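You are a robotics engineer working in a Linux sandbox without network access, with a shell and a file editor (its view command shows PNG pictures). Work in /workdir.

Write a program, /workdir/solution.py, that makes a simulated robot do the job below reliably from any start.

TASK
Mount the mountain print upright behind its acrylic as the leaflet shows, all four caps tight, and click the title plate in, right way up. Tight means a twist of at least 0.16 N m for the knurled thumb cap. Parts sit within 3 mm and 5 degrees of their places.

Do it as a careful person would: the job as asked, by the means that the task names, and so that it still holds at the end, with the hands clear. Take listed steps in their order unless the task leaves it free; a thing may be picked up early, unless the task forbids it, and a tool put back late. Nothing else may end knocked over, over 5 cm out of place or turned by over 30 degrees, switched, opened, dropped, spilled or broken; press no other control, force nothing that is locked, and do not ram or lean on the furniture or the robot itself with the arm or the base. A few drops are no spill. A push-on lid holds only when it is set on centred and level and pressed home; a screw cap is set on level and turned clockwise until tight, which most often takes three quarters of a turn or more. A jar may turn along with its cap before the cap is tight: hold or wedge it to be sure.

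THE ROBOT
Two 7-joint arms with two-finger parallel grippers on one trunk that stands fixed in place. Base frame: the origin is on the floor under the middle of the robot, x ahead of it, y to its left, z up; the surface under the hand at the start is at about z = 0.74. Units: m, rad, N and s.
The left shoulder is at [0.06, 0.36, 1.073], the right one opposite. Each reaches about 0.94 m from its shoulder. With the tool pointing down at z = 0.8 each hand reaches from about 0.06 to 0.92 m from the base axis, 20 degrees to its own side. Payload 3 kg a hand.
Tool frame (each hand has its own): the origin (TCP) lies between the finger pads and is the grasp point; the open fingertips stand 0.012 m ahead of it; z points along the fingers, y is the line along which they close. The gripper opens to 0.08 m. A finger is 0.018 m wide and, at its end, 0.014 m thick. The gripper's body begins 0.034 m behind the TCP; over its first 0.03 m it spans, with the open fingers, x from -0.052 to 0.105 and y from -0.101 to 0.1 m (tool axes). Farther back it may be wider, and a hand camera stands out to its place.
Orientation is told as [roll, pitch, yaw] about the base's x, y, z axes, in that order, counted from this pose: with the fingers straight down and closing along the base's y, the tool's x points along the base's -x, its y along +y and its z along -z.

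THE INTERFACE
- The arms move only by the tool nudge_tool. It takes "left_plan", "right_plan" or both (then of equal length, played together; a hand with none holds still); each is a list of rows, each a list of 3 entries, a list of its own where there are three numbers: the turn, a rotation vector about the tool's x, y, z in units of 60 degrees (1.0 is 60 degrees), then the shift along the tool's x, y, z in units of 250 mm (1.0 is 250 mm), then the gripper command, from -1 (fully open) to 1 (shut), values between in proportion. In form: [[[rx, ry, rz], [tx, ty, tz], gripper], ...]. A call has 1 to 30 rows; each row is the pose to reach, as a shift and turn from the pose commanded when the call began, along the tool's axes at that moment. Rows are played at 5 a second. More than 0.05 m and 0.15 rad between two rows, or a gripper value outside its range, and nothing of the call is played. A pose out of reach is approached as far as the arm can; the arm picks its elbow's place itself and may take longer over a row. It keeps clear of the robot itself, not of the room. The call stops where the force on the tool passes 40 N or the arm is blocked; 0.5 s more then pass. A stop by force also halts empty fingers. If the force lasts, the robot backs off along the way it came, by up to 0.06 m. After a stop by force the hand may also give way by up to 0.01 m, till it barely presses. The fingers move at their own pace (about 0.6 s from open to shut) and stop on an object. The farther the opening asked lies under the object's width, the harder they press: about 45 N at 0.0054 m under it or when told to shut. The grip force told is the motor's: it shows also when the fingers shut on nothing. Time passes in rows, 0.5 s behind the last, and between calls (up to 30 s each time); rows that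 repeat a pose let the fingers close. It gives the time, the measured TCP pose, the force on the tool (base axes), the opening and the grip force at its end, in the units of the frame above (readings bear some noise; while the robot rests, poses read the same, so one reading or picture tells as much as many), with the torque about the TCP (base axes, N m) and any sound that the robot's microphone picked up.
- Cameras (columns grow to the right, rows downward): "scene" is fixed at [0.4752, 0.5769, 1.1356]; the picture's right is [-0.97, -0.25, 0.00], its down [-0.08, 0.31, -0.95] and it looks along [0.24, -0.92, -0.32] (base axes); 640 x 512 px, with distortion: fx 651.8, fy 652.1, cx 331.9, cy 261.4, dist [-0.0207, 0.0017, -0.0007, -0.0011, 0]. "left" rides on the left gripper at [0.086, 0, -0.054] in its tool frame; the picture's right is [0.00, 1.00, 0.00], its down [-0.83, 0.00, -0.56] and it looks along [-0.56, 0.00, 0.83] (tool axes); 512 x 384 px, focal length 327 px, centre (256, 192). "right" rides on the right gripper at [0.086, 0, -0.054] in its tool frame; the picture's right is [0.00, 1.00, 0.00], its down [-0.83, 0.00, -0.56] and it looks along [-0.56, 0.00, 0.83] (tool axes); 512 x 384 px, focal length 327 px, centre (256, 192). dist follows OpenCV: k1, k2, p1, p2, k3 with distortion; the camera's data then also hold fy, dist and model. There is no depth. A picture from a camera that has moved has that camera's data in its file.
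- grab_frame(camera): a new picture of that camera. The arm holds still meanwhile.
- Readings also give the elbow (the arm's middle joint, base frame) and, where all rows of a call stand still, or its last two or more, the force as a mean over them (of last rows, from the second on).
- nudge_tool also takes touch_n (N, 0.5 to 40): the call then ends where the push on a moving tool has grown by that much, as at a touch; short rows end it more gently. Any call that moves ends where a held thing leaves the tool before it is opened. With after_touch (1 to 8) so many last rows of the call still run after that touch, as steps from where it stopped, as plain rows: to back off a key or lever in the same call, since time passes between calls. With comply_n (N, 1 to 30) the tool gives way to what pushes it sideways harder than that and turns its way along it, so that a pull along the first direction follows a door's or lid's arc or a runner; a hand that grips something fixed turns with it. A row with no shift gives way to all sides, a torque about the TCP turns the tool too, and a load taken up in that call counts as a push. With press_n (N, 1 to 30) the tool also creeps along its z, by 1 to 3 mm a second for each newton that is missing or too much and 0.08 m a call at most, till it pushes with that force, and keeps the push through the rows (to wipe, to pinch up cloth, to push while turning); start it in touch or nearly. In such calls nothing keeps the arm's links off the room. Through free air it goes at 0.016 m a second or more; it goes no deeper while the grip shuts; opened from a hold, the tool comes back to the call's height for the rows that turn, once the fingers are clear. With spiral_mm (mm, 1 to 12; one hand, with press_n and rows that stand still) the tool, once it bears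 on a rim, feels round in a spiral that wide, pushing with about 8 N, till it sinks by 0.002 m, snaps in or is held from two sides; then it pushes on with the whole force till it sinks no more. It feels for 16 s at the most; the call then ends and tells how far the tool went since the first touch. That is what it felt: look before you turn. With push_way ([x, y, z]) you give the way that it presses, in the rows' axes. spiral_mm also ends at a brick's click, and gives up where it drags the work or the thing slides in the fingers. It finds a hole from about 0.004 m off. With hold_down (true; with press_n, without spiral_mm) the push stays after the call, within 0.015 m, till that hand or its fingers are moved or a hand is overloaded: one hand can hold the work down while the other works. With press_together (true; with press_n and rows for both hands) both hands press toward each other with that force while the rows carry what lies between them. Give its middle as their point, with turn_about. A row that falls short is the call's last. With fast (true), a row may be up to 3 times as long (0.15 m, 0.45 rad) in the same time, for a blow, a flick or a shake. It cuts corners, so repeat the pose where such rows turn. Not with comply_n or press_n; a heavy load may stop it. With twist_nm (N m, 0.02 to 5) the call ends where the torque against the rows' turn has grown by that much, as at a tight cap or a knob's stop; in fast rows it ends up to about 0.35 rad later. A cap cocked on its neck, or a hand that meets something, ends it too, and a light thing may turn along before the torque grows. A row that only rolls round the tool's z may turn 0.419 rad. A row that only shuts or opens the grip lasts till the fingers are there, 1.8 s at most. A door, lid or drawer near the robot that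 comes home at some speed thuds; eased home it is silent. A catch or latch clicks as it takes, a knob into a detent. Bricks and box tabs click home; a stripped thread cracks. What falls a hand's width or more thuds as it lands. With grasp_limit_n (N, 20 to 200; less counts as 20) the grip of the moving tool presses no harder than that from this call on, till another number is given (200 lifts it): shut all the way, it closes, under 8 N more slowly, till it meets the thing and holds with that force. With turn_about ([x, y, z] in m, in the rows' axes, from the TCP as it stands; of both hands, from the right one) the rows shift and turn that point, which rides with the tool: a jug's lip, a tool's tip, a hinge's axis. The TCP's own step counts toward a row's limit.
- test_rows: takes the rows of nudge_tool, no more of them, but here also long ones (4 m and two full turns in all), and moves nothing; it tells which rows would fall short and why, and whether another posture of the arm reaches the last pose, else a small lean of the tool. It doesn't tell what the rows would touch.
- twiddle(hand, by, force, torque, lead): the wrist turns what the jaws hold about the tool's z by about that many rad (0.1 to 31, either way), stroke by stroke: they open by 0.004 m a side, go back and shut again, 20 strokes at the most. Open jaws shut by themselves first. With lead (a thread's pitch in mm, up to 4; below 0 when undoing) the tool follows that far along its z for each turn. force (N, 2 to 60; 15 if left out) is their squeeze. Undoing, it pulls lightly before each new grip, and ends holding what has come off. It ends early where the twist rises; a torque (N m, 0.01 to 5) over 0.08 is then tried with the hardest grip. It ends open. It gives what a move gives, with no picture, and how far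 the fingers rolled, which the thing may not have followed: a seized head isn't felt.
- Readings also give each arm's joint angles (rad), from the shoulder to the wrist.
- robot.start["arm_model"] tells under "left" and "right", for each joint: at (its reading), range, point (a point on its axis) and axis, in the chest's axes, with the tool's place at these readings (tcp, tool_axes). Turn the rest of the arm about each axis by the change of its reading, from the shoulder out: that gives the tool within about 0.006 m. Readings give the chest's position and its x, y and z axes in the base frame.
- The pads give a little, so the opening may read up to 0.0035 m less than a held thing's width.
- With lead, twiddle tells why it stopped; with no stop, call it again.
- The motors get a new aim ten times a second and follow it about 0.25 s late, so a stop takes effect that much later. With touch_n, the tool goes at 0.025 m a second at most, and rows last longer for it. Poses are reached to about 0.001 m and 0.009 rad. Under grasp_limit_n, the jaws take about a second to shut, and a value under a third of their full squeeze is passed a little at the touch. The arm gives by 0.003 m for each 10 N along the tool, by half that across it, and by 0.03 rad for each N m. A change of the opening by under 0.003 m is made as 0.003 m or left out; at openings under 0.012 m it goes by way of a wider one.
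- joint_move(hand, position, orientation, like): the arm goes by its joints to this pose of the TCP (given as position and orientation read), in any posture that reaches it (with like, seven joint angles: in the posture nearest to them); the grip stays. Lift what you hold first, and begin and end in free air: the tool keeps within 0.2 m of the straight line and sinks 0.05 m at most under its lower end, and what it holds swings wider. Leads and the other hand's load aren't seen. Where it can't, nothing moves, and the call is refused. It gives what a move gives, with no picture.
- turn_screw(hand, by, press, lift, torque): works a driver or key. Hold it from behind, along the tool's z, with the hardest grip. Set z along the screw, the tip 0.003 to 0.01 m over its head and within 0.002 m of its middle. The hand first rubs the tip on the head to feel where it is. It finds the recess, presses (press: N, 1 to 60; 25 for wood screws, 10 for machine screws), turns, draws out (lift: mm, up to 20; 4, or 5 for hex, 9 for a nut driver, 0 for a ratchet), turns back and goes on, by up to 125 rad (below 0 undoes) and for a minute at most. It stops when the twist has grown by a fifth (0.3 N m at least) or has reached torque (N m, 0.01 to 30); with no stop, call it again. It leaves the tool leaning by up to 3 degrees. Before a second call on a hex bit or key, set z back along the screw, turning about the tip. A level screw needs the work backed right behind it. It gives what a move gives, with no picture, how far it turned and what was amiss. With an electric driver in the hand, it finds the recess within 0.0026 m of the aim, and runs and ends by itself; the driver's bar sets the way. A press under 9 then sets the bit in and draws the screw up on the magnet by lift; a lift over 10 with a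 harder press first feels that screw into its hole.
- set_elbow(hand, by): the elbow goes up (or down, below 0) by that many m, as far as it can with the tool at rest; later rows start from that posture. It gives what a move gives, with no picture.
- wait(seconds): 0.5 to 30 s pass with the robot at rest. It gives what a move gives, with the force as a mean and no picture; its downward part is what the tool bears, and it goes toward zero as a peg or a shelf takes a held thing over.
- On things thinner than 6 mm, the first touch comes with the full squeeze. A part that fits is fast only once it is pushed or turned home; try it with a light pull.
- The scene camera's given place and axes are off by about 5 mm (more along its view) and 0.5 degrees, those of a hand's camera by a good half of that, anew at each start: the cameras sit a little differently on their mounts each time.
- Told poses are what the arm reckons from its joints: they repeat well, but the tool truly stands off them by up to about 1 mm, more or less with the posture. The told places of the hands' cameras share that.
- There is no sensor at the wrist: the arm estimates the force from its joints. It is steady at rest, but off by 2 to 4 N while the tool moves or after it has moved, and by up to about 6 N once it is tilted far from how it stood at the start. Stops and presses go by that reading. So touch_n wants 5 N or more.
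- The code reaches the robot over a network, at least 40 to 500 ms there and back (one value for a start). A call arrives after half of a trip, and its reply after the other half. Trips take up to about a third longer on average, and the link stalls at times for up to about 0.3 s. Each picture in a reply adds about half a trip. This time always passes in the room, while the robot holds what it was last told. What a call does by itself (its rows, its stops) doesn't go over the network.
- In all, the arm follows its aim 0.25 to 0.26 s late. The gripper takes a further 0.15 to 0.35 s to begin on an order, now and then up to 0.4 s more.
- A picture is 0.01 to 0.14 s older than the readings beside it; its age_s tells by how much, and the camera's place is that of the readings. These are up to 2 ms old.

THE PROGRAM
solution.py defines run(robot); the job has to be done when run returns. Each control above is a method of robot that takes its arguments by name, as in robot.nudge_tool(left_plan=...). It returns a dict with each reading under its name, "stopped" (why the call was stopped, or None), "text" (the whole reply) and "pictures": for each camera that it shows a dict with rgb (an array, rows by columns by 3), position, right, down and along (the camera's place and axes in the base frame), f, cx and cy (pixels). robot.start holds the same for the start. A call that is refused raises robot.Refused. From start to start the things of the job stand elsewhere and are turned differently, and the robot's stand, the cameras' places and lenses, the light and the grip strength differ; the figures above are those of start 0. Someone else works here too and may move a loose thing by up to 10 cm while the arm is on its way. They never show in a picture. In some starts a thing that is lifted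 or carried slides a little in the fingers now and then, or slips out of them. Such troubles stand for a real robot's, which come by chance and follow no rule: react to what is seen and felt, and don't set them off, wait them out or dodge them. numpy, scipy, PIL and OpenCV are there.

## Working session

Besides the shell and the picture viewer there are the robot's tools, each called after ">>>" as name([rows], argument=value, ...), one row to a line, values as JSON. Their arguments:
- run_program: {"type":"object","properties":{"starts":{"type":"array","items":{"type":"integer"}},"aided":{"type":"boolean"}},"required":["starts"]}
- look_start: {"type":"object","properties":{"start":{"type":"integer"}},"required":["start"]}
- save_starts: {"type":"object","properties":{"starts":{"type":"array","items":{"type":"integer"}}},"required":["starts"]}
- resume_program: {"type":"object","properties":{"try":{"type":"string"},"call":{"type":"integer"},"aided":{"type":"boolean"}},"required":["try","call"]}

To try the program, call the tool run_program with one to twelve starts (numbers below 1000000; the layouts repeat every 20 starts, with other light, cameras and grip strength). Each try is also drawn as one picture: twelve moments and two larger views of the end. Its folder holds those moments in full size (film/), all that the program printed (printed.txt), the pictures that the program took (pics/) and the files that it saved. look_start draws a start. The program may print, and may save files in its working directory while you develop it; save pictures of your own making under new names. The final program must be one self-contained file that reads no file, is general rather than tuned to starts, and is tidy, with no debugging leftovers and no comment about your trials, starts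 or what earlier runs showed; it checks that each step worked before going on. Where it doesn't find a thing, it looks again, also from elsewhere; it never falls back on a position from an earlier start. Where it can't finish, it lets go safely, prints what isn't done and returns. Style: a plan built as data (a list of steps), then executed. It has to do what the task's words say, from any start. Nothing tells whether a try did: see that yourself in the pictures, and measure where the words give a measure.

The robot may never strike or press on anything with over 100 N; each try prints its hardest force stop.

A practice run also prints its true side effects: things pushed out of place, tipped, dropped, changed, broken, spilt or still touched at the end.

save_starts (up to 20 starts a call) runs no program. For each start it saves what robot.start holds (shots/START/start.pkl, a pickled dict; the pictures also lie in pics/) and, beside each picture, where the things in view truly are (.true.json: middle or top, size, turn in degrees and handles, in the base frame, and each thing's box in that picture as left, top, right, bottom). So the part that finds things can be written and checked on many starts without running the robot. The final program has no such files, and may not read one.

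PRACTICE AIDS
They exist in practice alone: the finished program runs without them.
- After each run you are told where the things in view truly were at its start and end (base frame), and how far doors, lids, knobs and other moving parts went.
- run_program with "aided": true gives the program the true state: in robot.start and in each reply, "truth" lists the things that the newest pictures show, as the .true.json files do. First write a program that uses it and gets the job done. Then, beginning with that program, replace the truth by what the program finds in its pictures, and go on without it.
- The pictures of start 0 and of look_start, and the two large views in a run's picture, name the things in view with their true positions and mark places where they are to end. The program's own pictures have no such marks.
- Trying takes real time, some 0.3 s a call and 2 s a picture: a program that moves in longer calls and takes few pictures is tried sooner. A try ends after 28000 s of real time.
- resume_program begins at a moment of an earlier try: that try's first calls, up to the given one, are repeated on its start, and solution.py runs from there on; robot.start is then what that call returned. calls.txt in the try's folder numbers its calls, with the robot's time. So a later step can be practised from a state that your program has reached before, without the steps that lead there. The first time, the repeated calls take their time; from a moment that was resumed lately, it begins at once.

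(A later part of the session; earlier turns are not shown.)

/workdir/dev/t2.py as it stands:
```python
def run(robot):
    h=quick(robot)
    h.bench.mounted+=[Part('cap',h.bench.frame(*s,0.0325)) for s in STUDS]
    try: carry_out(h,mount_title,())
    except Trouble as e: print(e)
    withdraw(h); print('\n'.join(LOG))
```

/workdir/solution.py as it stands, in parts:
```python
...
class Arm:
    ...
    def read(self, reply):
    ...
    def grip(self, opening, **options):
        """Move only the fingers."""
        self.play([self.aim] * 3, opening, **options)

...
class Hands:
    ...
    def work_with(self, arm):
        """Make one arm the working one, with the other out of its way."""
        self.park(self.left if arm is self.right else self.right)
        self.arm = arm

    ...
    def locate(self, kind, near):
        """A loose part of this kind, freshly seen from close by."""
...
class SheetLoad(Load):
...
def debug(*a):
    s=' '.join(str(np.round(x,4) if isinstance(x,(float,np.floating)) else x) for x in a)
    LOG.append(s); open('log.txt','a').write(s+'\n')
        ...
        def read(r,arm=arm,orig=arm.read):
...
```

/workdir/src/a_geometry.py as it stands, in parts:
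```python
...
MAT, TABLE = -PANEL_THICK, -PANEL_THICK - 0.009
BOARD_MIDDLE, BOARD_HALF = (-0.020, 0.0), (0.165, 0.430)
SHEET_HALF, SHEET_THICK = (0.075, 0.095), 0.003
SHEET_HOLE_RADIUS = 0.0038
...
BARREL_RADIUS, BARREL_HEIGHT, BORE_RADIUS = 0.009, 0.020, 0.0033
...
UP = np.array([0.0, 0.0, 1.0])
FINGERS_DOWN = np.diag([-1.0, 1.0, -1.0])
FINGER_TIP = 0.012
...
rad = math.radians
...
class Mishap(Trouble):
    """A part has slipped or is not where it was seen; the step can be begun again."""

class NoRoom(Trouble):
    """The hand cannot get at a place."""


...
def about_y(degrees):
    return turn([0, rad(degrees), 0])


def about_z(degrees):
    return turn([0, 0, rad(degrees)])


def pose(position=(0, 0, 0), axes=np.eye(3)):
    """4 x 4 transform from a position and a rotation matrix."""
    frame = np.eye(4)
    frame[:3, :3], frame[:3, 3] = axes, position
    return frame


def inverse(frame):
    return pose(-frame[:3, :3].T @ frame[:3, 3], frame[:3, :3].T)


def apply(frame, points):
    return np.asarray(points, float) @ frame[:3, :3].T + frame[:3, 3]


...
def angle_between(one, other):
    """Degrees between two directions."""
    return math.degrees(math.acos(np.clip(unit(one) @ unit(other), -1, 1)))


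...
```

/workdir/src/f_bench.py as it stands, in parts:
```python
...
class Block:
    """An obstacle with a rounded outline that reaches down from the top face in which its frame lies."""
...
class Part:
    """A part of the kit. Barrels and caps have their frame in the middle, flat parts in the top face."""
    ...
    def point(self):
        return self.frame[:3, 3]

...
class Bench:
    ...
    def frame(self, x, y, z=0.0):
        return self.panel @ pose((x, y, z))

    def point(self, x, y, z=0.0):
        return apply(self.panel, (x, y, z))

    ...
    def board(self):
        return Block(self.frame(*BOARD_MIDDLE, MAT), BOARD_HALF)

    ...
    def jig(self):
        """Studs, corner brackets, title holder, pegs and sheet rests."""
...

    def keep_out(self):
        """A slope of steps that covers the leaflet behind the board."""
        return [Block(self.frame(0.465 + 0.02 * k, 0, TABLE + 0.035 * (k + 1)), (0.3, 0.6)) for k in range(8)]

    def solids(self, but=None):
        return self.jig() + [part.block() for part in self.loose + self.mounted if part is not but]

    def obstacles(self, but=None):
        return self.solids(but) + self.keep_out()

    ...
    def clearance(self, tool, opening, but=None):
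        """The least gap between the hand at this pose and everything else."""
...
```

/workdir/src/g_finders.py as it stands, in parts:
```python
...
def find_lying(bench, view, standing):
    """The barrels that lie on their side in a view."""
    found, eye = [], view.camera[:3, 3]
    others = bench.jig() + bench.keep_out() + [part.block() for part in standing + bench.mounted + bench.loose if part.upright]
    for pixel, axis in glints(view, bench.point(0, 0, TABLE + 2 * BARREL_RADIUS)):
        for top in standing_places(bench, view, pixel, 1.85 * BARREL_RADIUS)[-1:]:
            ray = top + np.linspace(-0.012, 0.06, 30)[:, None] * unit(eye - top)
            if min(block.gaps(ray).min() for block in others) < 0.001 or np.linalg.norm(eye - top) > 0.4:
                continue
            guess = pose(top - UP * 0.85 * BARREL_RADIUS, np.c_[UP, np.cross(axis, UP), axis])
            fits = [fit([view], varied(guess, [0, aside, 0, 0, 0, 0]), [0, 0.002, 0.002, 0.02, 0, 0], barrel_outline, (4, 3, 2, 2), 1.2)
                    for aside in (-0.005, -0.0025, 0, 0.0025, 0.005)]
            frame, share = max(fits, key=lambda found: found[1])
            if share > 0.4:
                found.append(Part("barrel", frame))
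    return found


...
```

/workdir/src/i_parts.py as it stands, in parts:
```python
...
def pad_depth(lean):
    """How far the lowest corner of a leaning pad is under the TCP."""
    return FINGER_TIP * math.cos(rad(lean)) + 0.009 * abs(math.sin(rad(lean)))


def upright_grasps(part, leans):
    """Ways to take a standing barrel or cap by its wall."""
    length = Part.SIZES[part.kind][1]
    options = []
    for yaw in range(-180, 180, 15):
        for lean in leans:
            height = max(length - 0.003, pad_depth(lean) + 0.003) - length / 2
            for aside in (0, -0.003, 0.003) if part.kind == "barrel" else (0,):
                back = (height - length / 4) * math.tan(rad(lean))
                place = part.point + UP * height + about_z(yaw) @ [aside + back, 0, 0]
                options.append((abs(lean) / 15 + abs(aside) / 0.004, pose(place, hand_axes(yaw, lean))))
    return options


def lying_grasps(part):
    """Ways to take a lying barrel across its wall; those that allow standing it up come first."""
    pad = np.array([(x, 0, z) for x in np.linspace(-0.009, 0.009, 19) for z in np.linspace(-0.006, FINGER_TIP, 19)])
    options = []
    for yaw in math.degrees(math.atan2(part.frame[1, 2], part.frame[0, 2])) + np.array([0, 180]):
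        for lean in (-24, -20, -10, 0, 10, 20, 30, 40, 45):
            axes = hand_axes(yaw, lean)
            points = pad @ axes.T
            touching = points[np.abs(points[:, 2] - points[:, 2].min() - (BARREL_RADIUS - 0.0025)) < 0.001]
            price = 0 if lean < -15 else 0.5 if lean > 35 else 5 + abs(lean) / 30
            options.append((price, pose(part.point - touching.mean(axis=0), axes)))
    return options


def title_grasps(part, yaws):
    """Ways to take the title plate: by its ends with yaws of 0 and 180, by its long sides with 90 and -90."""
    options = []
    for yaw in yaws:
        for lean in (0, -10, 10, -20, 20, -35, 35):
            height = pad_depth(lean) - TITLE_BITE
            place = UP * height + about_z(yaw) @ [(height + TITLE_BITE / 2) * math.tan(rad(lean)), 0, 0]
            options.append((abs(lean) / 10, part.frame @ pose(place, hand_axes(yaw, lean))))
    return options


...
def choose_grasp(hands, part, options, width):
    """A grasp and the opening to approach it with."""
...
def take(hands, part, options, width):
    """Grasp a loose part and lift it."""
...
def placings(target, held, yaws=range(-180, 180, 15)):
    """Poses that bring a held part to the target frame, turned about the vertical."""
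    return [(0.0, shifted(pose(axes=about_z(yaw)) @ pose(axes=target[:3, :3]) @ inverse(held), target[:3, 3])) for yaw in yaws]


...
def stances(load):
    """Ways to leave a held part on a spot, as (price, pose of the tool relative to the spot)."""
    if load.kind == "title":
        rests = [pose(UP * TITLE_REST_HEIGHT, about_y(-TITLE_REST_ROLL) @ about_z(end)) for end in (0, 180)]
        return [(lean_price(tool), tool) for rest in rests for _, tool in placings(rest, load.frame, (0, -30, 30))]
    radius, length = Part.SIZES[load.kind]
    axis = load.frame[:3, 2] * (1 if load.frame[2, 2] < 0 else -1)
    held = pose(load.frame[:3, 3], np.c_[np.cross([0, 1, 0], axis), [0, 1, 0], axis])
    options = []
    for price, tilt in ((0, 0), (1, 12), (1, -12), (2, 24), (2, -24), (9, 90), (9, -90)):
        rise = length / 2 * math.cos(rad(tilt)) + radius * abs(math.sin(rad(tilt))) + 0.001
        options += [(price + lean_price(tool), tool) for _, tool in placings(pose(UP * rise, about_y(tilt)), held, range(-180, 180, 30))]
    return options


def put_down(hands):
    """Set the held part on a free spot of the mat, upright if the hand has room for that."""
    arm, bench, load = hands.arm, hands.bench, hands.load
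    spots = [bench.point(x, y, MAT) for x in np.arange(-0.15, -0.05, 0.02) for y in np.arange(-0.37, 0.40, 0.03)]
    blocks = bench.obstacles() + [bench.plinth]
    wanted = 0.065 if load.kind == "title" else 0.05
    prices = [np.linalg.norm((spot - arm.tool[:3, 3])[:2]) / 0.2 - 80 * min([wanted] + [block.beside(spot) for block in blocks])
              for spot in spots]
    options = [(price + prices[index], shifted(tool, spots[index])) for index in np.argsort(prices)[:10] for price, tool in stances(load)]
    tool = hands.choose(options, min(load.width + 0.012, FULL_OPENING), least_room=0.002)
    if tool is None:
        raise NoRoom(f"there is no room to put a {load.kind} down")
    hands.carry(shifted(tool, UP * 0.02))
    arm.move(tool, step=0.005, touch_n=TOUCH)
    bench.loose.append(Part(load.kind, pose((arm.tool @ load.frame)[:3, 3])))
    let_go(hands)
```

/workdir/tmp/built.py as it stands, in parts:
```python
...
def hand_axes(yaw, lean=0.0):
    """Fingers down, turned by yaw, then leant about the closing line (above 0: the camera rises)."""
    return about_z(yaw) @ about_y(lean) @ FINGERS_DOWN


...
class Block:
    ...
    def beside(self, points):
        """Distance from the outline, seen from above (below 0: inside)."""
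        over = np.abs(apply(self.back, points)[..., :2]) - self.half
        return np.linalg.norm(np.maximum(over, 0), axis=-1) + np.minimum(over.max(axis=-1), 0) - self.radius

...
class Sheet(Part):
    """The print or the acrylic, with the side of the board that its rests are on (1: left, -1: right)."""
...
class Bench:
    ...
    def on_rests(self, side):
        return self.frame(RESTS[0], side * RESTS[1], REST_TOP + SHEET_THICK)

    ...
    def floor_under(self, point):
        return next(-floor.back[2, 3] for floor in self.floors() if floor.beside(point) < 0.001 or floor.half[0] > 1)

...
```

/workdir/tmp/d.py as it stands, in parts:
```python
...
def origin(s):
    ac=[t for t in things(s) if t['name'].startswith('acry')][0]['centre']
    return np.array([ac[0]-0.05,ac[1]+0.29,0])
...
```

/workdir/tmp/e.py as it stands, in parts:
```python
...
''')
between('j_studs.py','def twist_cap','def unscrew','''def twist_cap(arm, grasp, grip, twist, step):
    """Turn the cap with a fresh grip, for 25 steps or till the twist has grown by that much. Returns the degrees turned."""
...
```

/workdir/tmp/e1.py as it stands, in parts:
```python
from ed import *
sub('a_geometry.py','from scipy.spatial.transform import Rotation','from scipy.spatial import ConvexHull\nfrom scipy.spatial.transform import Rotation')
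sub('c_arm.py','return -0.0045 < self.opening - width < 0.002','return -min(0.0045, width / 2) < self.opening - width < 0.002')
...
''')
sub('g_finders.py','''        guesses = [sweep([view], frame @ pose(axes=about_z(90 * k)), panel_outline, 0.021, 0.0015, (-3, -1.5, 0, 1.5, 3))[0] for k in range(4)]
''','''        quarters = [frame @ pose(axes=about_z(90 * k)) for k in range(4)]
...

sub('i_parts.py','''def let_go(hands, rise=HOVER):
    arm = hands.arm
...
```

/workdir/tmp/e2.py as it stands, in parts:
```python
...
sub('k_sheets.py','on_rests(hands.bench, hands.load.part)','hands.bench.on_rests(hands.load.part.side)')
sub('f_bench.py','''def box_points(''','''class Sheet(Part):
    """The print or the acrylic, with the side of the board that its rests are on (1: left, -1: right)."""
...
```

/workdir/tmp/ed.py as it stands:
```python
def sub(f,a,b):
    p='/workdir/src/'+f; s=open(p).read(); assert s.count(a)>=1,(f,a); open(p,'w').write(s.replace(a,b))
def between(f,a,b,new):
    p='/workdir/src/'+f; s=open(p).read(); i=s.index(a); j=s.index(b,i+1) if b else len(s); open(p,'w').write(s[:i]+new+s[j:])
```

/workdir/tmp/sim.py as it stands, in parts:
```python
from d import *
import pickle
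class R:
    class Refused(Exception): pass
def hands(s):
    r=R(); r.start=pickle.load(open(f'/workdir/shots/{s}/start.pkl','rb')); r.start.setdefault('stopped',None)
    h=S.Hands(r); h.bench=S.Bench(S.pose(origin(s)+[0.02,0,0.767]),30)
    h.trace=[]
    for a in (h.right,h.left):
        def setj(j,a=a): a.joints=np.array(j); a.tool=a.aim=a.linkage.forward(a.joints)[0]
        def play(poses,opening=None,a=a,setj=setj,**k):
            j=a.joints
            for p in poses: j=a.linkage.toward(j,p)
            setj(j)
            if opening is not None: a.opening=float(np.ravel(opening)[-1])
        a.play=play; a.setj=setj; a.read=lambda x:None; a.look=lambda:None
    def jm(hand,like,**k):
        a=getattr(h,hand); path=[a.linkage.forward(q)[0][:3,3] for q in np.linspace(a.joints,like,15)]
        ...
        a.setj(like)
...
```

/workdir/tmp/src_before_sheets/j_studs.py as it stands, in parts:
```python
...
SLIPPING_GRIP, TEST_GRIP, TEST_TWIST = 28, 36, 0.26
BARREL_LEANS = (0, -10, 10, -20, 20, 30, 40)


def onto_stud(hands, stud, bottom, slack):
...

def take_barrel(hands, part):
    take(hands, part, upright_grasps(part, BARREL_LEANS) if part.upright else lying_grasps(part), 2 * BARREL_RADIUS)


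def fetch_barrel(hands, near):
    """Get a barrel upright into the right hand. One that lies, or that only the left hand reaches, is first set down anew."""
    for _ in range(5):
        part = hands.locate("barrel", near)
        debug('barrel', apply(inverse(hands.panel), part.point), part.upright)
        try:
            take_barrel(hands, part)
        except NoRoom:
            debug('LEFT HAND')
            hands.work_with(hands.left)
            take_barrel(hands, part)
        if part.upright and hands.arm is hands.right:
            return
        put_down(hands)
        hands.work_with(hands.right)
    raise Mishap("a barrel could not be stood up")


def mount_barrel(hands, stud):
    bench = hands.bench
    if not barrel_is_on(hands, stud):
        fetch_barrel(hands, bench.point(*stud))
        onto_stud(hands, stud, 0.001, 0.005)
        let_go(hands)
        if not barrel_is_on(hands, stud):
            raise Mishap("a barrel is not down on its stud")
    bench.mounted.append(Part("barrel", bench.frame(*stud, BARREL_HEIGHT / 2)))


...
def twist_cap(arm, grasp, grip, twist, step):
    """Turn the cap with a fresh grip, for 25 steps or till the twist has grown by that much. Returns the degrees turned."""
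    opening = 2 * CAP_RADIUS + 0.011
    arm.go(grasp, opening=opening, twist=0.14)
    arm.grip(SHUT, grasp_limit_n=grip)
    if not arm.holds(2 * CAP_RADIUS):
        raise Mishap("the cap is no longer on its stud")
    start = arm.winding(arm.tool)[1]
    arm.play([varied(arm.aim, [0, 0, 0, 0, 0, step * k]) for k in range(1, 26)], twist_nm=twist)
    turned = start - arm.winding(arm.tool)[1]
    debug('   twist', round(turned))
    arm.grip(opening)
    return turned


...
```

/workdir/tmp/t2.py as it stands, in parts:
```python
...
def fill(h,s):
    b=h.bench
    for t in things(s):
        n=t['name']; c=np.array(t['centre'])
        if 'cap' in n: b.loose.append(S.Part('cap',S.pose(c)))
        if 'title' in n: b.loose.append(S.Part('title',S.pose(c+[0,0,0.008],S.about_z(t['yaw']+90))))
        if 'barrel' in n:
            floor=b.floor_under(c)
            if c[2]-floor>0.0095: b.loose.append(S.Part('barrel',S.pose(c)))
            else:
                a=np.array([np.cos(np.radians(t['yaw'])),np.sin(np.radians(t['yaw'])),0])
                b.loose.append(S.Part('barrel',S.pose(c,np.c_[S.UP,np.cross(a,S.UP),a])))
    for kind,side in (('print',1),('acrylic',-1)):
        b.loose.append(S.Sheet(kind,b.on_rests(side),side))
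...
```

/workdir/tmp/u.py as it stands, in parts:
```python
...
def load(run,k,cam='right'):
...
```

```bash
cd /workdir && export PYTHONPATH=$PYTHONPATH:tmp && cp -r src tmp/src_run040 && python3 - <<'EOF'
from ed import *
between('f_bench.py','    def keep_out(self):','    def solids(','''    def leaflet(self):
        """A slope that covers the leaflet, which leans back behind the board."""
        return Block(self.frame(LEAFLET_FOOT, 0, TABLE) @ pose(axes=about_y(-LEAFLET_SLOPE)), (0.4, 0.6))

''')
sub('f_bench.py','self.solids(but) + self.keep_out()','self.solids(but) + [self.leaflet()]')
sub('g_finders.py','bench.jig() + bench.keep_out() +','bench.jig() + [bench.leaflet()] +')
sub('i_parts.py','blocks = bench.obstacles() + [bench.plinth]','blocks = bench.solids() + [bench.plinth]')
sub('a_geometry.py','SHEET_HALF, SHEET_THICK =','LEAFLET_FOOT, LEAFLET_SLOPE = 0.158, 58\nSHEET_HALF, SHEET_THICK =')
between('i_parts.py','def upright_grasps','def lying_grasps','''def upright_grasps(part, leans, shifts=((0, 0),)):
    """Ways to take a standing barrel or cap by its wall, with the pads shifted aside and up by each of the shifts."""
    length = Part.SIZES[part.kind][1]
    options = []
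    for yaw in range(-180, 180, 15):
        for lean in leans:
            for aside, rise in shifts:
                height = max(length - 0.003, pad_depth(lean) + 0.003) - length / 2 + rise
                back = (height - length / 4) * math.tan(rad(lean))
                place = part.point + UP * height + about_z(yaw) @ [aside + back, 0, 0]
                options.append((abs(lean) / 15 + abs(aside) / 0.004 + rise / 0.002, pose(place, hand_axes(yaw, lean))))
    return options


''')
sub('j_studs.py','BARREL_LEANS = (0, -10, 10, -20, 20, 30, 40)\n','BARREL_LEANS = (0, -10, 10, -20, 20, 30, 40)\nBARREL_SHIFTS = [(aside, rise) for aside in (0, -0.003, 0.003) for rise in (0, 0.004, 0.007)]\n')
sub('j_studs.py','upright_grasps(part, BARREL_LEANS)','upright_grasps(part, BARREL_LEANS, BARREL_SHIFTS)')
EOF
cat > tmp/t4.py <<'EOF'
from t2 import *
for s in range(20):
    h=hands(s); fill(h,s); b=h.bench; out=[]
    for p in b.loose:
        if p.kind!='barrel': continue
        loc=S.apply(S.inverse(b.panel),p.point); t0=time.time()
        for arm in (h.right,h.left):
            h.arm=arm
            try:
                g,op=S.choose_grasp(h,p,S.upright_grasps(p,S.BARREL_LEANS,S.BARREL_SHIFTS) if p.upright else S.lying_grasps(p),0.018)
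                out.append(f"{loc[0]:.2f},{loc[1]:.2f}{'' if p.upright else 'L'} {arm.side[0]} l{S.angle_between(g[:3,2],-S.UP):.0f} h{(g[2,3]-p.point[2])*1000:.0f} r{b.clearance(g,op,p)*1000:.1f} t{time.time()-t0:.0f}")
                break
            except S.NoRoom: pass
        else: out.append(f"{loc} NONE")
    print(s,' | '.join(out),flush=True)
EOF
python3 tmp/t4.py
```

```text
0 -0.03,0.16 r l0 h7 r7.0 t0 | -0.11,0.25 r l0 h7 r7.0 t0 | -0.07,0.43 r l10 h7 r5.6 t0 | -0.01,0.40 l l0 h7 r5.0 t2
1 -0.06,0.33 r l0 h7 r7.0 t0 | -0.05,0.15 r l0 h7 r7.0 t0 | -0.07,0.20 r l0 h7 r7.0 t0 | 0.05,0.19 r l0 h7 r3.0 t1
2 -0.16,0.36 r l0 h7 r7.0 t0 | 0.00,0.16 r l0 h7 r5.2 t0 | -0.20,0.18 r l10 h7 r5.2 t0 | -0.06,0.41 r l0 h7 r7.0 t0
3 -0.07,0.18 r l0 h7 r7.0 t0 | 0.12,0.28 r l10 h7 r5.6 t0 | -0.16,0.11 r l0 h7 r7.0 t0 | 0.04,0.40 r l0 h7 r6.0 t1
4 -0.02,0.18 r l0 h7 r5.0 t0 | -0.06,0.36 r l0 h7 r6.0 t0 | [-0.16   0.454 -0.019] NONE | -0.09,0.33 r l0 h7 r7.0 t0
5 -0.11,0.16 r l0 h7 r6.7 t0 | -0.16,0.33 r l0 h7 r7.0 t0 | -0.02,0.44 r l0 h7 r7.0 t0 | [-0.208  0.348 -0.019] NONE
6 -0.06,0.35 r l0 h7 r6.0 t0 | 0.04,0.40 r l0 h7 r7.0 t0 | -0.10,0.26 r l0 h7 r7.0 t0 | -0.15,0.08 r l0 h7 r7.0 t0
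7 -0.02,0.15 r l0 h7 r7.0 t0 | -0.18,0.23 r l0 h7 r7.0 t0 | -0.14,0.13 r l0 h7 r5.2 t0 | -0.16,0.41 r l0 h7 r7.0 t0
8 [-0.21   0.248 -0.019] NONE | -0.07,0.16 r l0 h7 r7.0 t0 | -0.20,0.43 r l0 h7 r7.0 t0 | -0.09,0.26 r l0 h7 r7.0 t0
9 -0.03,0.17 r l0 h7 r7.0 t0 | -0.19,0.24 r l0 h7 r6.0 t1 | -0.03,0.41 r l0 h7 r7.0 t0 | -0.06,0.33 r l0 h7 r7.0 t0
10 -0.18,0.37 r l0 h7 r7.0 t0 | -0.06,0.14 r l0 h7 r7.0 t0 | [-0.061  0.453 -0.019] NONE | -0.18,-0.09 r l0 h7 r7.0 t0
11 -0.17,0.38 r l0 h7 r7.0 t0 | -0.06,0.31 r l0 h7 r6.0 t0 | -0.02,0.17 r l0 h7 r7.0 t0 | [-0.202  0.124 -0.019] NONE
12 -0.06,0.33 r l0 h7 r7.0 t0 | -0.09,0.15 r l0 h7 r5.2 t0 | [-0.023  0.446 -0.019] NONE | -0.14,0.39 r l0 h7 r7.0 t0
13 -0.18,0.15 r l0 h7 r7.0 t0 | -0.07,0.18 r l0 h7 r7.0 t0 | -0.08,0.14 r l0 h7 r7.0 t0 | 0.03,0.15 r l0 h7 r7.0 t0
14 -0.18,0.39 r l0 h7 r7.0 t0 | -0.12,0.18 r l0 h7 r5.5 t0 | 0.13,0.27 r l10 h7 r5.6 t0 | -0.07,0.25 r l0 h7 r7.0 t0
15 -0.12,0.30 r l0 h7 r7.0 t0 | 0.01,0.16 r l0 h7 r5.2 t0 | -0.09,0.34 r l0 h7 r7.0 t0 | -0.14,0.10 r l0 h7 r7.0 t0
16 -0.08,0.22 r l0 h7 r6.5 t0 | -0.18,0.44 r l0 h7 r6.0 t0 | -0.09,0.44 r l0 h7 r5.0 t0 | 0.13,0.26 r l20 h7 r5.0 t0
17 [-0.105  0.446 -0.019] NONE | -0.08,0.40 r l0 h7 r7.0 t0 | 0.10,0.14 r l20 h14 r5.4 t2 | -0.16,0.36 r l0 h7 r7.0 t0
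18 0.12,0.28 r l20 h7 r5.0 t0 | -0.20,0.23 r l0 h7 r7.0 t0 | -0.18,0.38 r l0 h7 r7.0 t0 | 0.10,0.17 r l0 h7 r4.6 t0
19 -0.02,0.41 r l10 h11 r5.7 t1 | -0.15,0.35 r l0 h7 r7.0 t0 | -0.15,0.39 r l0 h7 r7.0 t0 | -0.02,0.18 r l0 h7 r7.0 t0
```

```bash
cd /workdir && export PYTHONPATH=$PYTHONPATH:tmp && sed -i "s/np.radians(t\['yaw'\])/np.radians(t['yaw']+90)/g" tmp/t2.py && python3 tmp/t4.py | grep -o "^[0-9]* \|[-0-9.,]*L [^|]*\|\[[^|]*NONE" | tr '\n' ' '; cat > tmp/t5.py <<'EOF'
from t2 import *
s=int(sys.argv[1]); h=hands(s); b=h.bench
for kind,side in (('print',1),('acrylic',-1)): b.loose.append(S.Sheet(kind,b.on_rests(side),side))
print(s,origin(s))
for x in (0.132,0.118,0.09,0.05,0.0,-0.058,-0.1,-0.15):
    row=''
    for y in (0.46,0.42,0.397,0.35,0.29,0.22,0.183,0.16,0.135,0.05,-0.05):
        pt=b.point(x,y); pt[2]=b.floor_under(pt)+0.01
        if min(k.beside(pt) for k in b.solids()+[b.plinth])<0.009: row+='  # '; continue
        p=S.Part('barrel',S.pose(pt)); r='  . '
        for arm in (h.right,h.left):
            h.arm=arm
            try:
                g,op=S.choose_grasp(h,p,S.upright_grasps(p,S.BARREL_LEANS,S.BARREL_SHIFTS),0.018); r=f" {arm.side[0]}{S.angle_between(g[:3,2],-S.UP):02.0f}"; break
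            except S.NoRoom: pass
        row+=r
    print(f'{x:6.3f}',row,flush=True)
EOF
(python3 tmp/t5.py 0 > tmp/m0.txt; python3 tmp/t5.py 8 > tmp/m8.txt) & python3 tmp/t5.py 16 > tmp/m16.txt; wait; echo; cat tmp/m0.txt tmp/m16.txt tmp/m8.txt
```

```text
0  1  2  3  4  -0.16,0.45L r l20 h8 r3.5 t0  5  -0.21,0.35L r l20 h8 r3.5 t0 6  7  8  -0.21,0.25L r l40 h8 r3.5 t0  9  10  -0.06,0.45L r l40 h8 r3.5 t0  11  -0.20,0.12L r l0 h5 r3.5 t0 12  -0.02,0.45L l l20 h8 r3.5 t0  13  14  15  16  17  -0.10,0.45L r l20 h8 r1.2 t0  18  19  
0 [ 0.755 -0.327  0.   ]
 0.132  l30 l40  .   .   .  r30 r30 r30 r30 r20 r20
 0.118  l30 l30  .   .   .   .  r30 r20 r20  #   # 
 0.090  l20 l20  .   #   #   #   .  r10 r30  #   # 
 0.050  l10 r40 l20  #   #   #  r00 r10 r00  #   # 
 0.000  r30 r20 l00  #   #   #  r00 r00 r00  #   # 
-0.058  r20 r10 r10 r00 r00 r00 r00 r00 r00  #   # 
-0.100  r10 r00 r00 r00 r00 r00 r00 r00 r00  #   # 
-0.150  r00 r00 r00 r00 r00 r00 r00 r00 r00 r00 r00
16 [ 0.705 -0.327  0.   ]
 0.132  l20 l20 l20 r30 r30 r20 r20 r10 r10 r10 r10
 0.118  l20 l20 l20 l20 r20 r10 r20 r10 r20  #   # 
 0.090  l20 r40 l10  #   #   #  r00 r00 r20  #   # 
 0.050  r30 r20 l00  #   #   #  r00 r00 r00  #   # 
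 0.000  r10 r10 r00  #   #   #  r00 r00 r00  #   # 
-0.058  r10 r00 r00 r00 r00 r00 r00 r00 r00  #   # 
-0.100  r00 r00 r00 r00 r00 r00 r00 r00 r00  #   # 
-0.150  r00 r00 r00 r00 r00 r00 r00 r00 r00 r00 r00
8 [ 0.655 -0.427  0.   ]
 0.132  r30 r20 r10 r10 r00 r00 r00 r00 r00 r00 r00
 0.118  r30 r10 r10 r00 r00 r00 r00 r00 r20  #   # 
 0.090  r10 r10 r00  #   #   #  r00 r00 r20  #   # 
 0.050  r00 r00 r00  #   #   #  r00 r00 r00  #   # 
 0.000  r00 r00 r00  #   #   #  r00 r00 r00  #   # 
-0.058  r00 r00 r00 r00 r00 r00 r00 r00 r00  #   # 
-0.100  r00 r00 r00 r00 r00 r00 r00 r00 r00  #   # 
-0.150  r00 r00 r00 r00 r00 r00 r00 r00 r00 r00 r00
```

```bash
cd /workdir && for s in 22 27 34 35 59 40 31 30 28; do echo "== $s"; sed -n '/screw a cap/,/click the/p' runs/040_start$s/log.txt | grep -E "twist|gap|MISHAP|##" | sed -e 's/   twist //' -e 's/   gap /g/' -e 's/## screw.*/|/' -e 's/## click.*//' -e 's/MISHAP.*/MISHAP/' | tr '\n' ' '; echo; done; cat dev/dbg.py; grep -n "twist_nm" runs/040_start22/calls.txt | head -3 | cut -c1-300
```

```text
== 22
| g-4.9 200 4 27 200 3 27 200 23 200 11 26 200 71 MISHAP g0.0 200 34 200 34 200 1 1 g-0.1 | g-5.0 200 13 12 g-0.2 | g-4.8 200 4 3 g-0.1 | g-5.0 200 1 3 g-0.1  
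== 27
| g-5.1 200 1 1 g0.0 | g-4.8 200 3 1 g-0.1 | g-4.9 200 8 4 g0.1 | g-5.0 201 2 1 g0.1  
== 34
| g-5.0 200 1 1 g0.0 | g-5.0 200 15 17 g-0.1 | g-4.9 200 2 1 g0.0 | g-4.9 MISHAP g-4.9 200 9 7 g0.1  
== 35
| g-5.0 200 3 5 g-0.1 | g-5.0 200 15 15 g-0.1 | g-4.8 200 1 1 g-0.2 | g-4.8 200 1 1 g0.0  
== 59
| g-5.3 201 9 8 g0.0 | g-5.2 200 67 200 33 200 2 22 200 29 201 8 24 MISHAP g-0.1 201 28 200 7 41 201 1 1 g-0.3 | g-5.0 200 9 10 g-0.1 | g-5.1 200 14 14 g0.0  
== 40
| g-4.9 200 71 201 11 13 g-0.1 | g-4.8 200 16 4 g0.0 | g-5.0 200 4 11 g0.0 | g-5.0 200 1 2 g-0.3  
== 31
| g-5.0 200 7 11 g-0.2 | g-5.2 200 7 5 g-0.3 | g-4.9 200 5 5 g-0.2 | g-5.1 MISHAP g-5.1 201 10 2 g-0.2  
== 30
| g-5.0 200 12 16 g-0.1 | g-5.1 200 1 2 g-0.1 | g-5.1 200 1 1 g-0.3 | g-5.0 200 1 4 g-0.2  
== 28
| g-5.0 200 1 1 g-0.1 | g-4.9 200 5 8 g0.0 | g-4.7 200 1 1 g0.1 | g-4.9 201 3 43 200 7 72 200 42 200 1 1 g0.2  
import sys, traceback
np.set_printoptions(precision=3,suppress=True,linewidth=200)
LOG=[]
def debug(*a):
    s=' '.join(str(np.round(x,4) if isinstance(x,(float,np.floating)) else x) for x in a)
    LOG.append(s); open('log.txt','a').write(s+'\n')
def truth(robot,name,cam='scene'):
    t=robot.grab_frame(camera=cam).get('truth',[])
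    return [(x['centre'],x['yaw'],x['tilt']) for x in t if x['name'].startswith(name)]
SPY={'name':'mount','cam':'scene','on':False}
def spy(h,tag):
    if SPY['on']: debug('  spy',tag,truth(h.arm.robot,SPY['name'],SPY['cam']),h.arm.force,h.arm.opening)
def watch(h):
    """log stops and the least elbow room"""
    h.least=[1,None]; h.time=0; h.calls=0
    for arm in (h.right,h.left):
        def read(r,arm=arm,orig=arm.read):
            h.time=r.get('time'); h.calls+=1
            st=r['stopped']
            if st and not any(k in st for k in ('as much as was asked','twist','torque','it sank','turns too hard')):
                debug('STOP',h.time,arm.side,st[:130],np.array(r[arm.side+'_position']),[f.name for f in traceback.extract_stack()[-6:-1]])
            for k in ([r['heard']] if r.get('heard') else []):
                debug('SOUND',k,h.time,[f.name for f in traceback.extract_stack()[-5:-1]])
            st=orig(r)
            if arm is h.right and h.bench:
                room=arm.linkage.elbow_room(arm.joints,h.rack)
                if room<h.least[0]: h.least=[round(room,3),arm.tool[:3,3].round(3)]
            return st
        arm.read=read
def summary(h):
    debug('time',h.time,'elbow',h.least)
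    keys=('STOP','DETOUR','MISHAP','SPIRAL','SLID','LEFT','HIGH','REFUSED','SOUND')
    print({k:n for k in keys for n in [sum(k in l for l in LOG)] if n})
_watch=watch
def watch(h):
    _watch(h)
    class Proxy:
        def __init__(s,r): s.r=r
        def __getattr__(s,k): return getattr(s.r,k)
        def joint_move(s,**k):
            a=getattr(h,k['hand']); j0=a.joints
            r=s.r.joint_move(**k); j1=np.array(r[k['hand']+'_joint angles'])
            open('joints.txt','a').write(f"{r['time']} {k['hand']} {j0.round(2)} -> {np.round(k['like'],2)} {'' if np.abs(j1-k['like']).max()<0.1 else 'GOT '+str(j1.round(2))}\n")
            return r
    for arm in (h.right,h.left): arm.robot=Proxy(arm.robot)
```

```bash
cd /workdir && grep -H -B3 -A6 -E "left the tool|slipped|SLID|does not sit" runs/0{29,30,31,40}_start*/log.txt 2>/dev/null | sed -e 's#runs/##' -e 's#/log.txt##' | cut -c1-230 | head -120
```

```text
029_start0-barrel [-0.033  0.158 -0.008] True
029_start0-   sight [-0.278 -0.573  0.   ] 1.0
029_start0-   in hand [ 0.078 -0.306 -1.819] 0.2 1.0
029_start0:   SLID
029_start0-   stud [ 0.335 -0.177] 0.7
029_start0-   down [-0.225 -0.519  0.521]
029_start0-   seen 0.8 0.88
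029_start0-## put a barrel on the top right stud 133.1
029_start0-   seen 0.7 0.08
029_start0-barrel [-0.111  0.249 -0.008] True
029_start0-   sight [ 0.055 -0.241  0.   ] 1.0
029_start0-   in hand [ 0.378 -0.363 -2.009] 0.1 0.96
029_start0:   SLID
029_start0-   stud [0.055 0.329] 0.71
029_start0-   down [-0.59  -0.099  0.806]
029_start0-   seen 0.7 0.9
029_start0-## put a barrel on the bottom left stud 179.6
029_start0-   seen 0.3 0.14
029_start0-barrel [-0.005  0.396 -0.008] True
--
029_start0-barrel [-0.091  0.349 -0.008] True
029_start0-   sight [-0.752  0.065  0.   ] 1.0
029_start0-   in hand [ 0.242 -0.305 -1.919] 0.1 1.0
029_start0:   SLID
029_start0-   stud [-0.112  0.117] 0.99
029_start0-   down [-0.172  0.137  0.719]
029_start0-   seen 0.5 0.96
029_start0-## put a barrel on the bottom right stud 274.1
029_start0-   seen 0.6 0.22
029_start0-barrel [-0.066  0.426 -0.008] True
029_start0-   sight [-0.145  0.046  0.   ] 1.0
029_start0-   in hand [-2.308 -0.462  0.695] 4.9 0.68
029_start0:   SLID
029_start0-   stud [-0.494  0.659] 0.76
029_start0-   down [-0.006  0.331 32.777]
029_start0-   SPIRAL [ 1.694 -1.769 13.477]
029_start0-MISHAP the barrel did not go onto its stud
029_start0-   seen 0.4 0.2
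029_start0-barrel [-0.07  -0.158 -0.008] True
029_start0-   sight [-0.291  0.203  0.   ] 1.0
029_start0-   in hand [ 0.379 -0.298 -1.755] 0.0 1.0
029_start0:   SLID
029_start0-   stud [-0.127  0.218] 0.97
029_start0-   down [0.583 0.143 0.954]
029_start0-   seen 0.5 1.0
029_start0-## lay the print on the barrels 377.5
029_start0-refresh [-0.093  0.285] -0.13 0.95
029_start0-shut 64 None 0.0329 0.0384
--
029_start1-barrel [-0.066  0.332 -0.008] True
029_start1-   sight [-0.419  0.009  0.   ] 1.0
029_start1-   in hand [-0.743  0.142 -2.125] 0.1 0.94
029_start1:   SLID
029_start1-   stud [0.82  0.061] 0.99
029_start1-   down [ 0.221 -0.204  0.726]
029_start1-   seen 0.8 0.95
029_start1-## lay the print on the barrels 279.2
029_start1-refresh [-0.322 -0.136] 0.02 0.92
029_start1-shut 64 None 0.0308 0.0384
--
029_start1-   gap -5.3
029_start1-   sight [-0.616 -0.454  0.   ] 0.96
029_start1-   in hand [-0.554  0.254 -1.974] 1.9 0.89
029_start1:   SLID
029_start1-   down [-0.321  0.117  3.503]
029_start1-   twiddle 1.3
029_start1-   twist 68
029_start1-   twiddle -0.7
029_start1-   twist 5
029_start1-   twist 2
--
029_start1-title 0.9817 0.8571 [0.54, 0.8]
029_start1-title at [-0.138 -0.099 -0.001] 177 0
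029_start1-   sight [-0.67   0.296 -0.   ] 1.0
029_start1:STOP 1381.7 right stopped in row 5 (right hand): the held thing left the tool; the commanded pose is now the measured one [ 0.58  -0.425  0.805] ['mount_title', 'fetch_title', 'take', 'move', 'play']
029_start1:MISHAP a part slipped out of the fingers
029_start1-refresh [0.042 0.205] 0.01 0.91
029_start1-title 0.9024 0.7605 [0.39, 0.78]
029_start1-title at [-0.138 -0.099 -0.001] 177 0
029_start1-   sight [-0.704  0.112 -0.003] 1.0
029_start1-   in hand [-0.336 -0.001 -1.81 ] 1.0 1.0
029_start1:   SLID
029_start1-   down [ 0.102 -0.494  7.023] [1.2 0.5 0.2]
029_start1-   SPIRAL [ 2.902 -0.194  0.023]
029_start1-   touch 0.3 
029_start1-SOUND snap 1469.6 ['carry_out', 'mount_title', 'press_title', 'play']
029_start1-   press -1.1 [-12.7  -0.7  28.5] snap
029_start1-title 0.9024 -0.7805 [0.59, 0.78]
--
029_start11-barrel [-0.172  0.38  -0.008] True
029_start11-   sight [-0.172  0.307  0.   ] 1.0
029_start11-   in hand [-0.859  0.094 -1.616] 0.0 1.0
029_start11:   SLID
029_start11-   stud [-0.039  0.742] 0.9
029_start11-   down [-0.285 -0.348  0.414]
029_start11-   seen 1.2 0.87
029_start11-## put a barrel on the bottom right stud 254.5
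029_start11-   seen 1.0 0.17
029_start11-barrel [-0.202  0.123 -0.018] False
--
029_start12-barrel [-0.091  0.146 -0.008] True
029_start12-   sight [-0.011  0.933  0.   ] 1.0
029_start12-   in hand [ 1.004 -0.233 -1.644] 0.0 0.99
029_start12:   SLID
029_start12-   stud [ 1.224 -0.367] 0.88
029_start12-   down [-0.597  0.01   0.346]
029_start12-   seen 1.6 0.97
029_start12-## put a barrel on the top right stud 157.0
029_start12-   seen 0.9 0.11
029_start12-barrel [-0.06   0.332 -0.008] True
029_start12-   sight [-0.22  -0.055  0.   ] 1.0
029_start12-   in hand [ 0.339 -0.184 -1.83 ] 0.0 0.98
029_start12:   SLID
029_start12-   stud [-0.024 -0.812] 0.71
029_start12-   down [ 0.031 -0.318  0.53 ]
029_start12-   seen 1.1 0.83
029_start12-## put a barrel on the bottom left stud 214.9
029_start12-   seen 1.5 0.25
029_start12-barrel [-0.138  0.392 -0.008] True
029_start12-   sight [-0.334 -0.121  0.   ] 1.0
```

```bash
cd /workdir && grep -H -E "left the tool|MISHAP.*(slipped|sit prop)" runs/0*_start*/log.txt 2>/dev/null | grep -v "a part slipped" | sed -e 's#runs/##' -e 's#/log.txt##' -e 's/stopped in row//' -e 's/(right hand): the held thing left the tool; the commanded pose is now the measured one//' | cut -c1-200 | tail -50; for s in 31 34; do grep -A7 "left the tool" runs/040_start$s/log.txt | cut -c1-150; done
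```

```text
029_start1:STOP 1381.7 right  5  [ 0.58  -0.425  0.805] ['mount_title', 'fetch_title', 'take', 'move', 'play']
029_start4:STOP 173.1 right  10  [ 0.632 -0.153  0.836] ['onto_stud', 'carry', 'go', 'move', 'play']
034_start52:STOP 557.8 right  3  [ 0.745 -0.058  0.796] ['<module>', 'run', 'cycle', 'chopped', 'play']
034_start52:STOP 696.2 right  3  [ 0.74  -0.055  0.796] ['<module>', 'run', 'cycle', 'chopped', 'play']
034_start52:STOP 753.4 right  3  [ 0.744 -0.057  0.792] ['<module>', 'run', 'cycle', 'chopped', 'play']
034_start52:STOP 810.9 right  3  [ 0.744 -0.058  0.794] ['<module>', 'run', 'cycle', 'chopped', 'play']
034_start52:STOP 947.8 right  3  [ 0.738 -0.056  0.794] ['<module>', 'run', 'cycle', 'chopped', 'play']
034_start52:STOP 1007.8 right  3  [ 0.745 -0.054  0.795] ['<module>', 'run', 'cycle', 'chopped', 'play']
034_start52:STOP 1144.5 right  3  [ 0.739 -0.056  0.793] ['<module>', 'run', 'cycle', 'chopped', 'play']
034_start52:STOP 1201.7 right  3  [ 0.744 -0.057  0.793] ['<module>', 'run', 'cycle', 'chopped', 'play']
035_start20:STOP 316.3 right  2  [ 0.727 -0.037  0.798] ['run', 'cycle', 'shallow', 'steps', 'play']
035_start52:STOP 86.8 right  3  [ 0.741 -0.058  0.793] ['<module>', 'run', 'cycle', 'chopped', 'play']
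035_start52:STOP 144.6 right  3  [ 0.74  -0.056  0.799] ['run', 'cycle', 'shallow', 'steps', 'play']
035_start52:STOP 202.5 right  3  [ 0.749 -0.055  0.805] ['run', 'cycle', 'early', 'steps', 'play']
035_start52:STOP 338.2 right  3  [ 0.735 -0.055  0.796] ['run', 'cycle', 'shallow', 'steps', 'play']
035_start52:STOP 397.2 right  3  [ 0.747 -0.057  0.807] ['run', 'cycle', 'early', 'steps', 'play']
038_start52:STOP 568.6 right  8  [ 0.745 -0.051  0.793] ['<module>', 'run', 'cycle', 'slow', 'play']
039_start52:STOP 561.4 right  14  [ 0.738 -0.054  0.797] ['<module>', 'run', 'cycle', 'v', 'play']
039_start52:STOP 820.1 right  12  [ 0.745 -0.039  0.795] ['<module>', 'run', 'cycle', 'v', 'play']
040_start31:STOP 358.2 right  5  [ 0.592 -0.022  0.796] ['fetch_barrel', 'take_barrel', 'take', 'move', 'play']
040_start31:STOP 1371.3 right  10  [ 0.584 -0.626  0.836] ['onto_stud', 'carry', 'go', 'move', 'play']
STOP 358.2 right stopped in row 5 (right hand): the held thing left the tool; the commanded pose is now the measured one [ 0.592 -0.022  0.796] ['fetc
MISHAP a part slipped out of the fingers
   seen 0.1 0.14
barrel [-0.086  0.351 -0.008] True
   sight [-0.607 -0.156  0.   ] 1.0
   in hand [ 0.736 -0.156 -1.68 ] 0.0 0.99
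   SLID
   stud [0.095 0.214] 0.92
--
STOP 1371.3 right stopped in row 10 (right hand): the held thing left the tool; the commanded pose is now the measured one [ 0.584 -0.626  0.836] ['on
MISHAP a part slipped out of the fingers
refresh [ 0.109 -0.073] 0.0 0.93
   gap -5.1
   sight [-0.34  -0.254  0.   ] 0.92
   in hand [-0.304 -0.157 -0.838] 0.4 1.0
   down [-0.319 -0.029  1.999]
   twiddle 30.2 18.5 7 179 
```

```bash
cd /workdir && export PYTHONPATH=$PYTHONPATH:tmp && python3 - <<'EOF'
from ed import *
sub('a_geometry.py','class NoRoom(Trouble):','class NoRoom(Mishap):')
between('i_parts.py','def lying_grasps','def title_grasps','''def lying_grasps(part):
    """Ways to take a lying barrel. Those that allow standing it up come first, and those by its ends last."""
    pad = np.array([(x, 0, z) for x in np.linspace(-0.009, 0.009, 19) for z in np.linspace(-0.006, FINGER_TIP, 19)])
    options = []
    for turned in (0, 180, 90, 270):
        for lean in (-24, -20, -10, 0, 10, 20, 30, 40, 45):
            axes = hand_axes(math.degrees(math.atan2(part.frame[1, 2], part.frame[0, 2])) + turned, lean)
            points = pad @ axes.T
            touching = points[np.abs(points[:, 2] - points[:, 2].min() - (BARREL_RADIUS - 0.0025)) < 0.001]
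            price = 8 + abs(lean) / 30 if turned % 180 else 0 if lean < -15 else 0.5 if lean > 35 else 5 + abs(lean) / 30
            options.append((price, pose(part.point - touching.mean(axis=0), axes)))
    return options


''')
sub('i_parts.py','''    radius, length = Part.SIZES[load.kind]
    axis = load.frame''','''    radius, length = Part.SIZES[load.kind]
    if abs(load.frame[1, 2]) > 0.7:
        return placings(pose(UP * (radius + 0.001), FINGERS_DOWN @ load.frame[:3, :3]), load.frame, range(-180, 180, 30))
    axis = load.frame''')
between('j_studs.py','def take_barrel','def mount_barrel','''def take_barrel(hands, part):
    """Take a barrel with the right hand, or else with the left. Returns whether one of them had room."""
    for arm in (hands.right, hands.left):
        hands.work_with(arm)
        try:
            take(hands, part, upright_grasps(part, BARREL_LEANS, BARREL_SHIFTS) if part.upright else lying_grasps(part), 2 * BARREL_RADIUS)
            return True
        except NoRoom:
            debug('LEFT HAND')
            continue
    return False


def fetch_barrel(hands, near):
    """Get a barrel upright into the right hand. One that lies, or that only the left hand reaches, is first set down anew."""
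    for _ in range(5):
        hands.work_with(hands.right)
        part = hands.locate("barrel", near)
        debug('barrel', apply(inverse(hands.panel), part.point), part.upright)
        if not take_barrel(hands, part):
            others = [other.point for other in hands.bench.loose if other.kind == "barrel" and other is not part]
            near = min(others, key=lambda point: np.linalg.norm(point - part.point), default=near)
        elif part.upright and hands.arm is hands.right:
            return
        else:
            put_down(hands)
    raise Mishap("no barrel could be taken upright")


''')
sub('j_studs.py','''    debug('   twist', round(turned))
    arm.grip(opening)
''','''    moment = arm.moment[2]
    arm.grip(opening)
    debug('   twist', round(turned), round(moment, 2), round(arm.moment[2], 2))
''')
EOF
python3 tmp/t4.py | cut -c1-170 | sed -n '5p;9p;12p;13p;17,19p'; ./mk.sh full; cat dev/full.py dev/quick.py; python3 -c "import ast;ast.parse(open('solution.py').read())"
```

```text
4 -0.02,0.18 r l0 h7 r5.0 t0 | -0.06,0.36 r l0 h7 r6.0 t0 | -0.16,0.45L r l20 h8 r3.5 t0 | -0.09,0.33 r l0 h7 r7.0 t0
8 -0.21,0.25L r l40 h8 r3.5 t0 | -0.07,0.16 r l0 h7 r7.0 t0 | -0.20,0.43 r l0 h7 r7.0 t0 | -0.09,0.26 r l0 h7 r7.0 t0
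11 -0.17,0.38 r l0 h7 r7.0 t0 | -0.06,0.31 r l0 h7 r6.0 t0 | -0.02,0.17 r l0 h7 r7.0 t0 | -0.20,0.12L r l0 h5 r3.5 t0
12 -0.06,0.33 r l0 h7 r7.0 t0 | -0.09,0.15 r l0 h7 r5.2 t0 | -0.02,0.45L l l20 h8 r3.5 t0 | -0.14,0.39 r l0 h7 r7.0 t0
16 -0.08,0.22 r l0 h7 r6.5 t0 | -0.18,0.44 r l0 h7 r6.0 t0 | -0.09,0.44 r l0 h7 r5.0 t0 | 0.13,0.26 r l20 h7 r5.0 t0
17 -0.10,0.45L r l20 h8 r1.2 t0 | -0.08,0.40 r l0 h7 r7.0 t0 | 0.10,0.14 r l20 h14 r5.4 t2 | -0.16,0.36 r l0 h7 r7.0 t0
18 0.12,0.28 r l20 h7 r5.0 t0 | -0.20,0.23 r l0 h7 r7.0 t0 | -0.18,0.38 r l0 h7 r7.0 t0 | 0.10,0.17 r l0 h7 r4.6 t0
def quick(robot,P=(0.675,-0.326,0.767),sheets=2):
    h=Hands(robot); watch(h)
    h.park(h.left)
    h.travel(pose((0.58,-0.36,WORK_HEIGHT+0.36),hand_axes(0,12)),FULL_OPENING)
    b=h.bench=Bench(pose(P),30)
    views=[h.panel_view(*v) for v in CALIBRATION_VIEWS]
    b.panel,sh=calibrate(views,b.panel,[.004,.004,0,0,0,.02],covered_panel_outline)
    debug(b.panel[:3,3],np.array(sh))
    if sheets==2: b.mounted=[Part('acrylic',b.frame(*SHEET_SEAT,0.026))]
    return h
```

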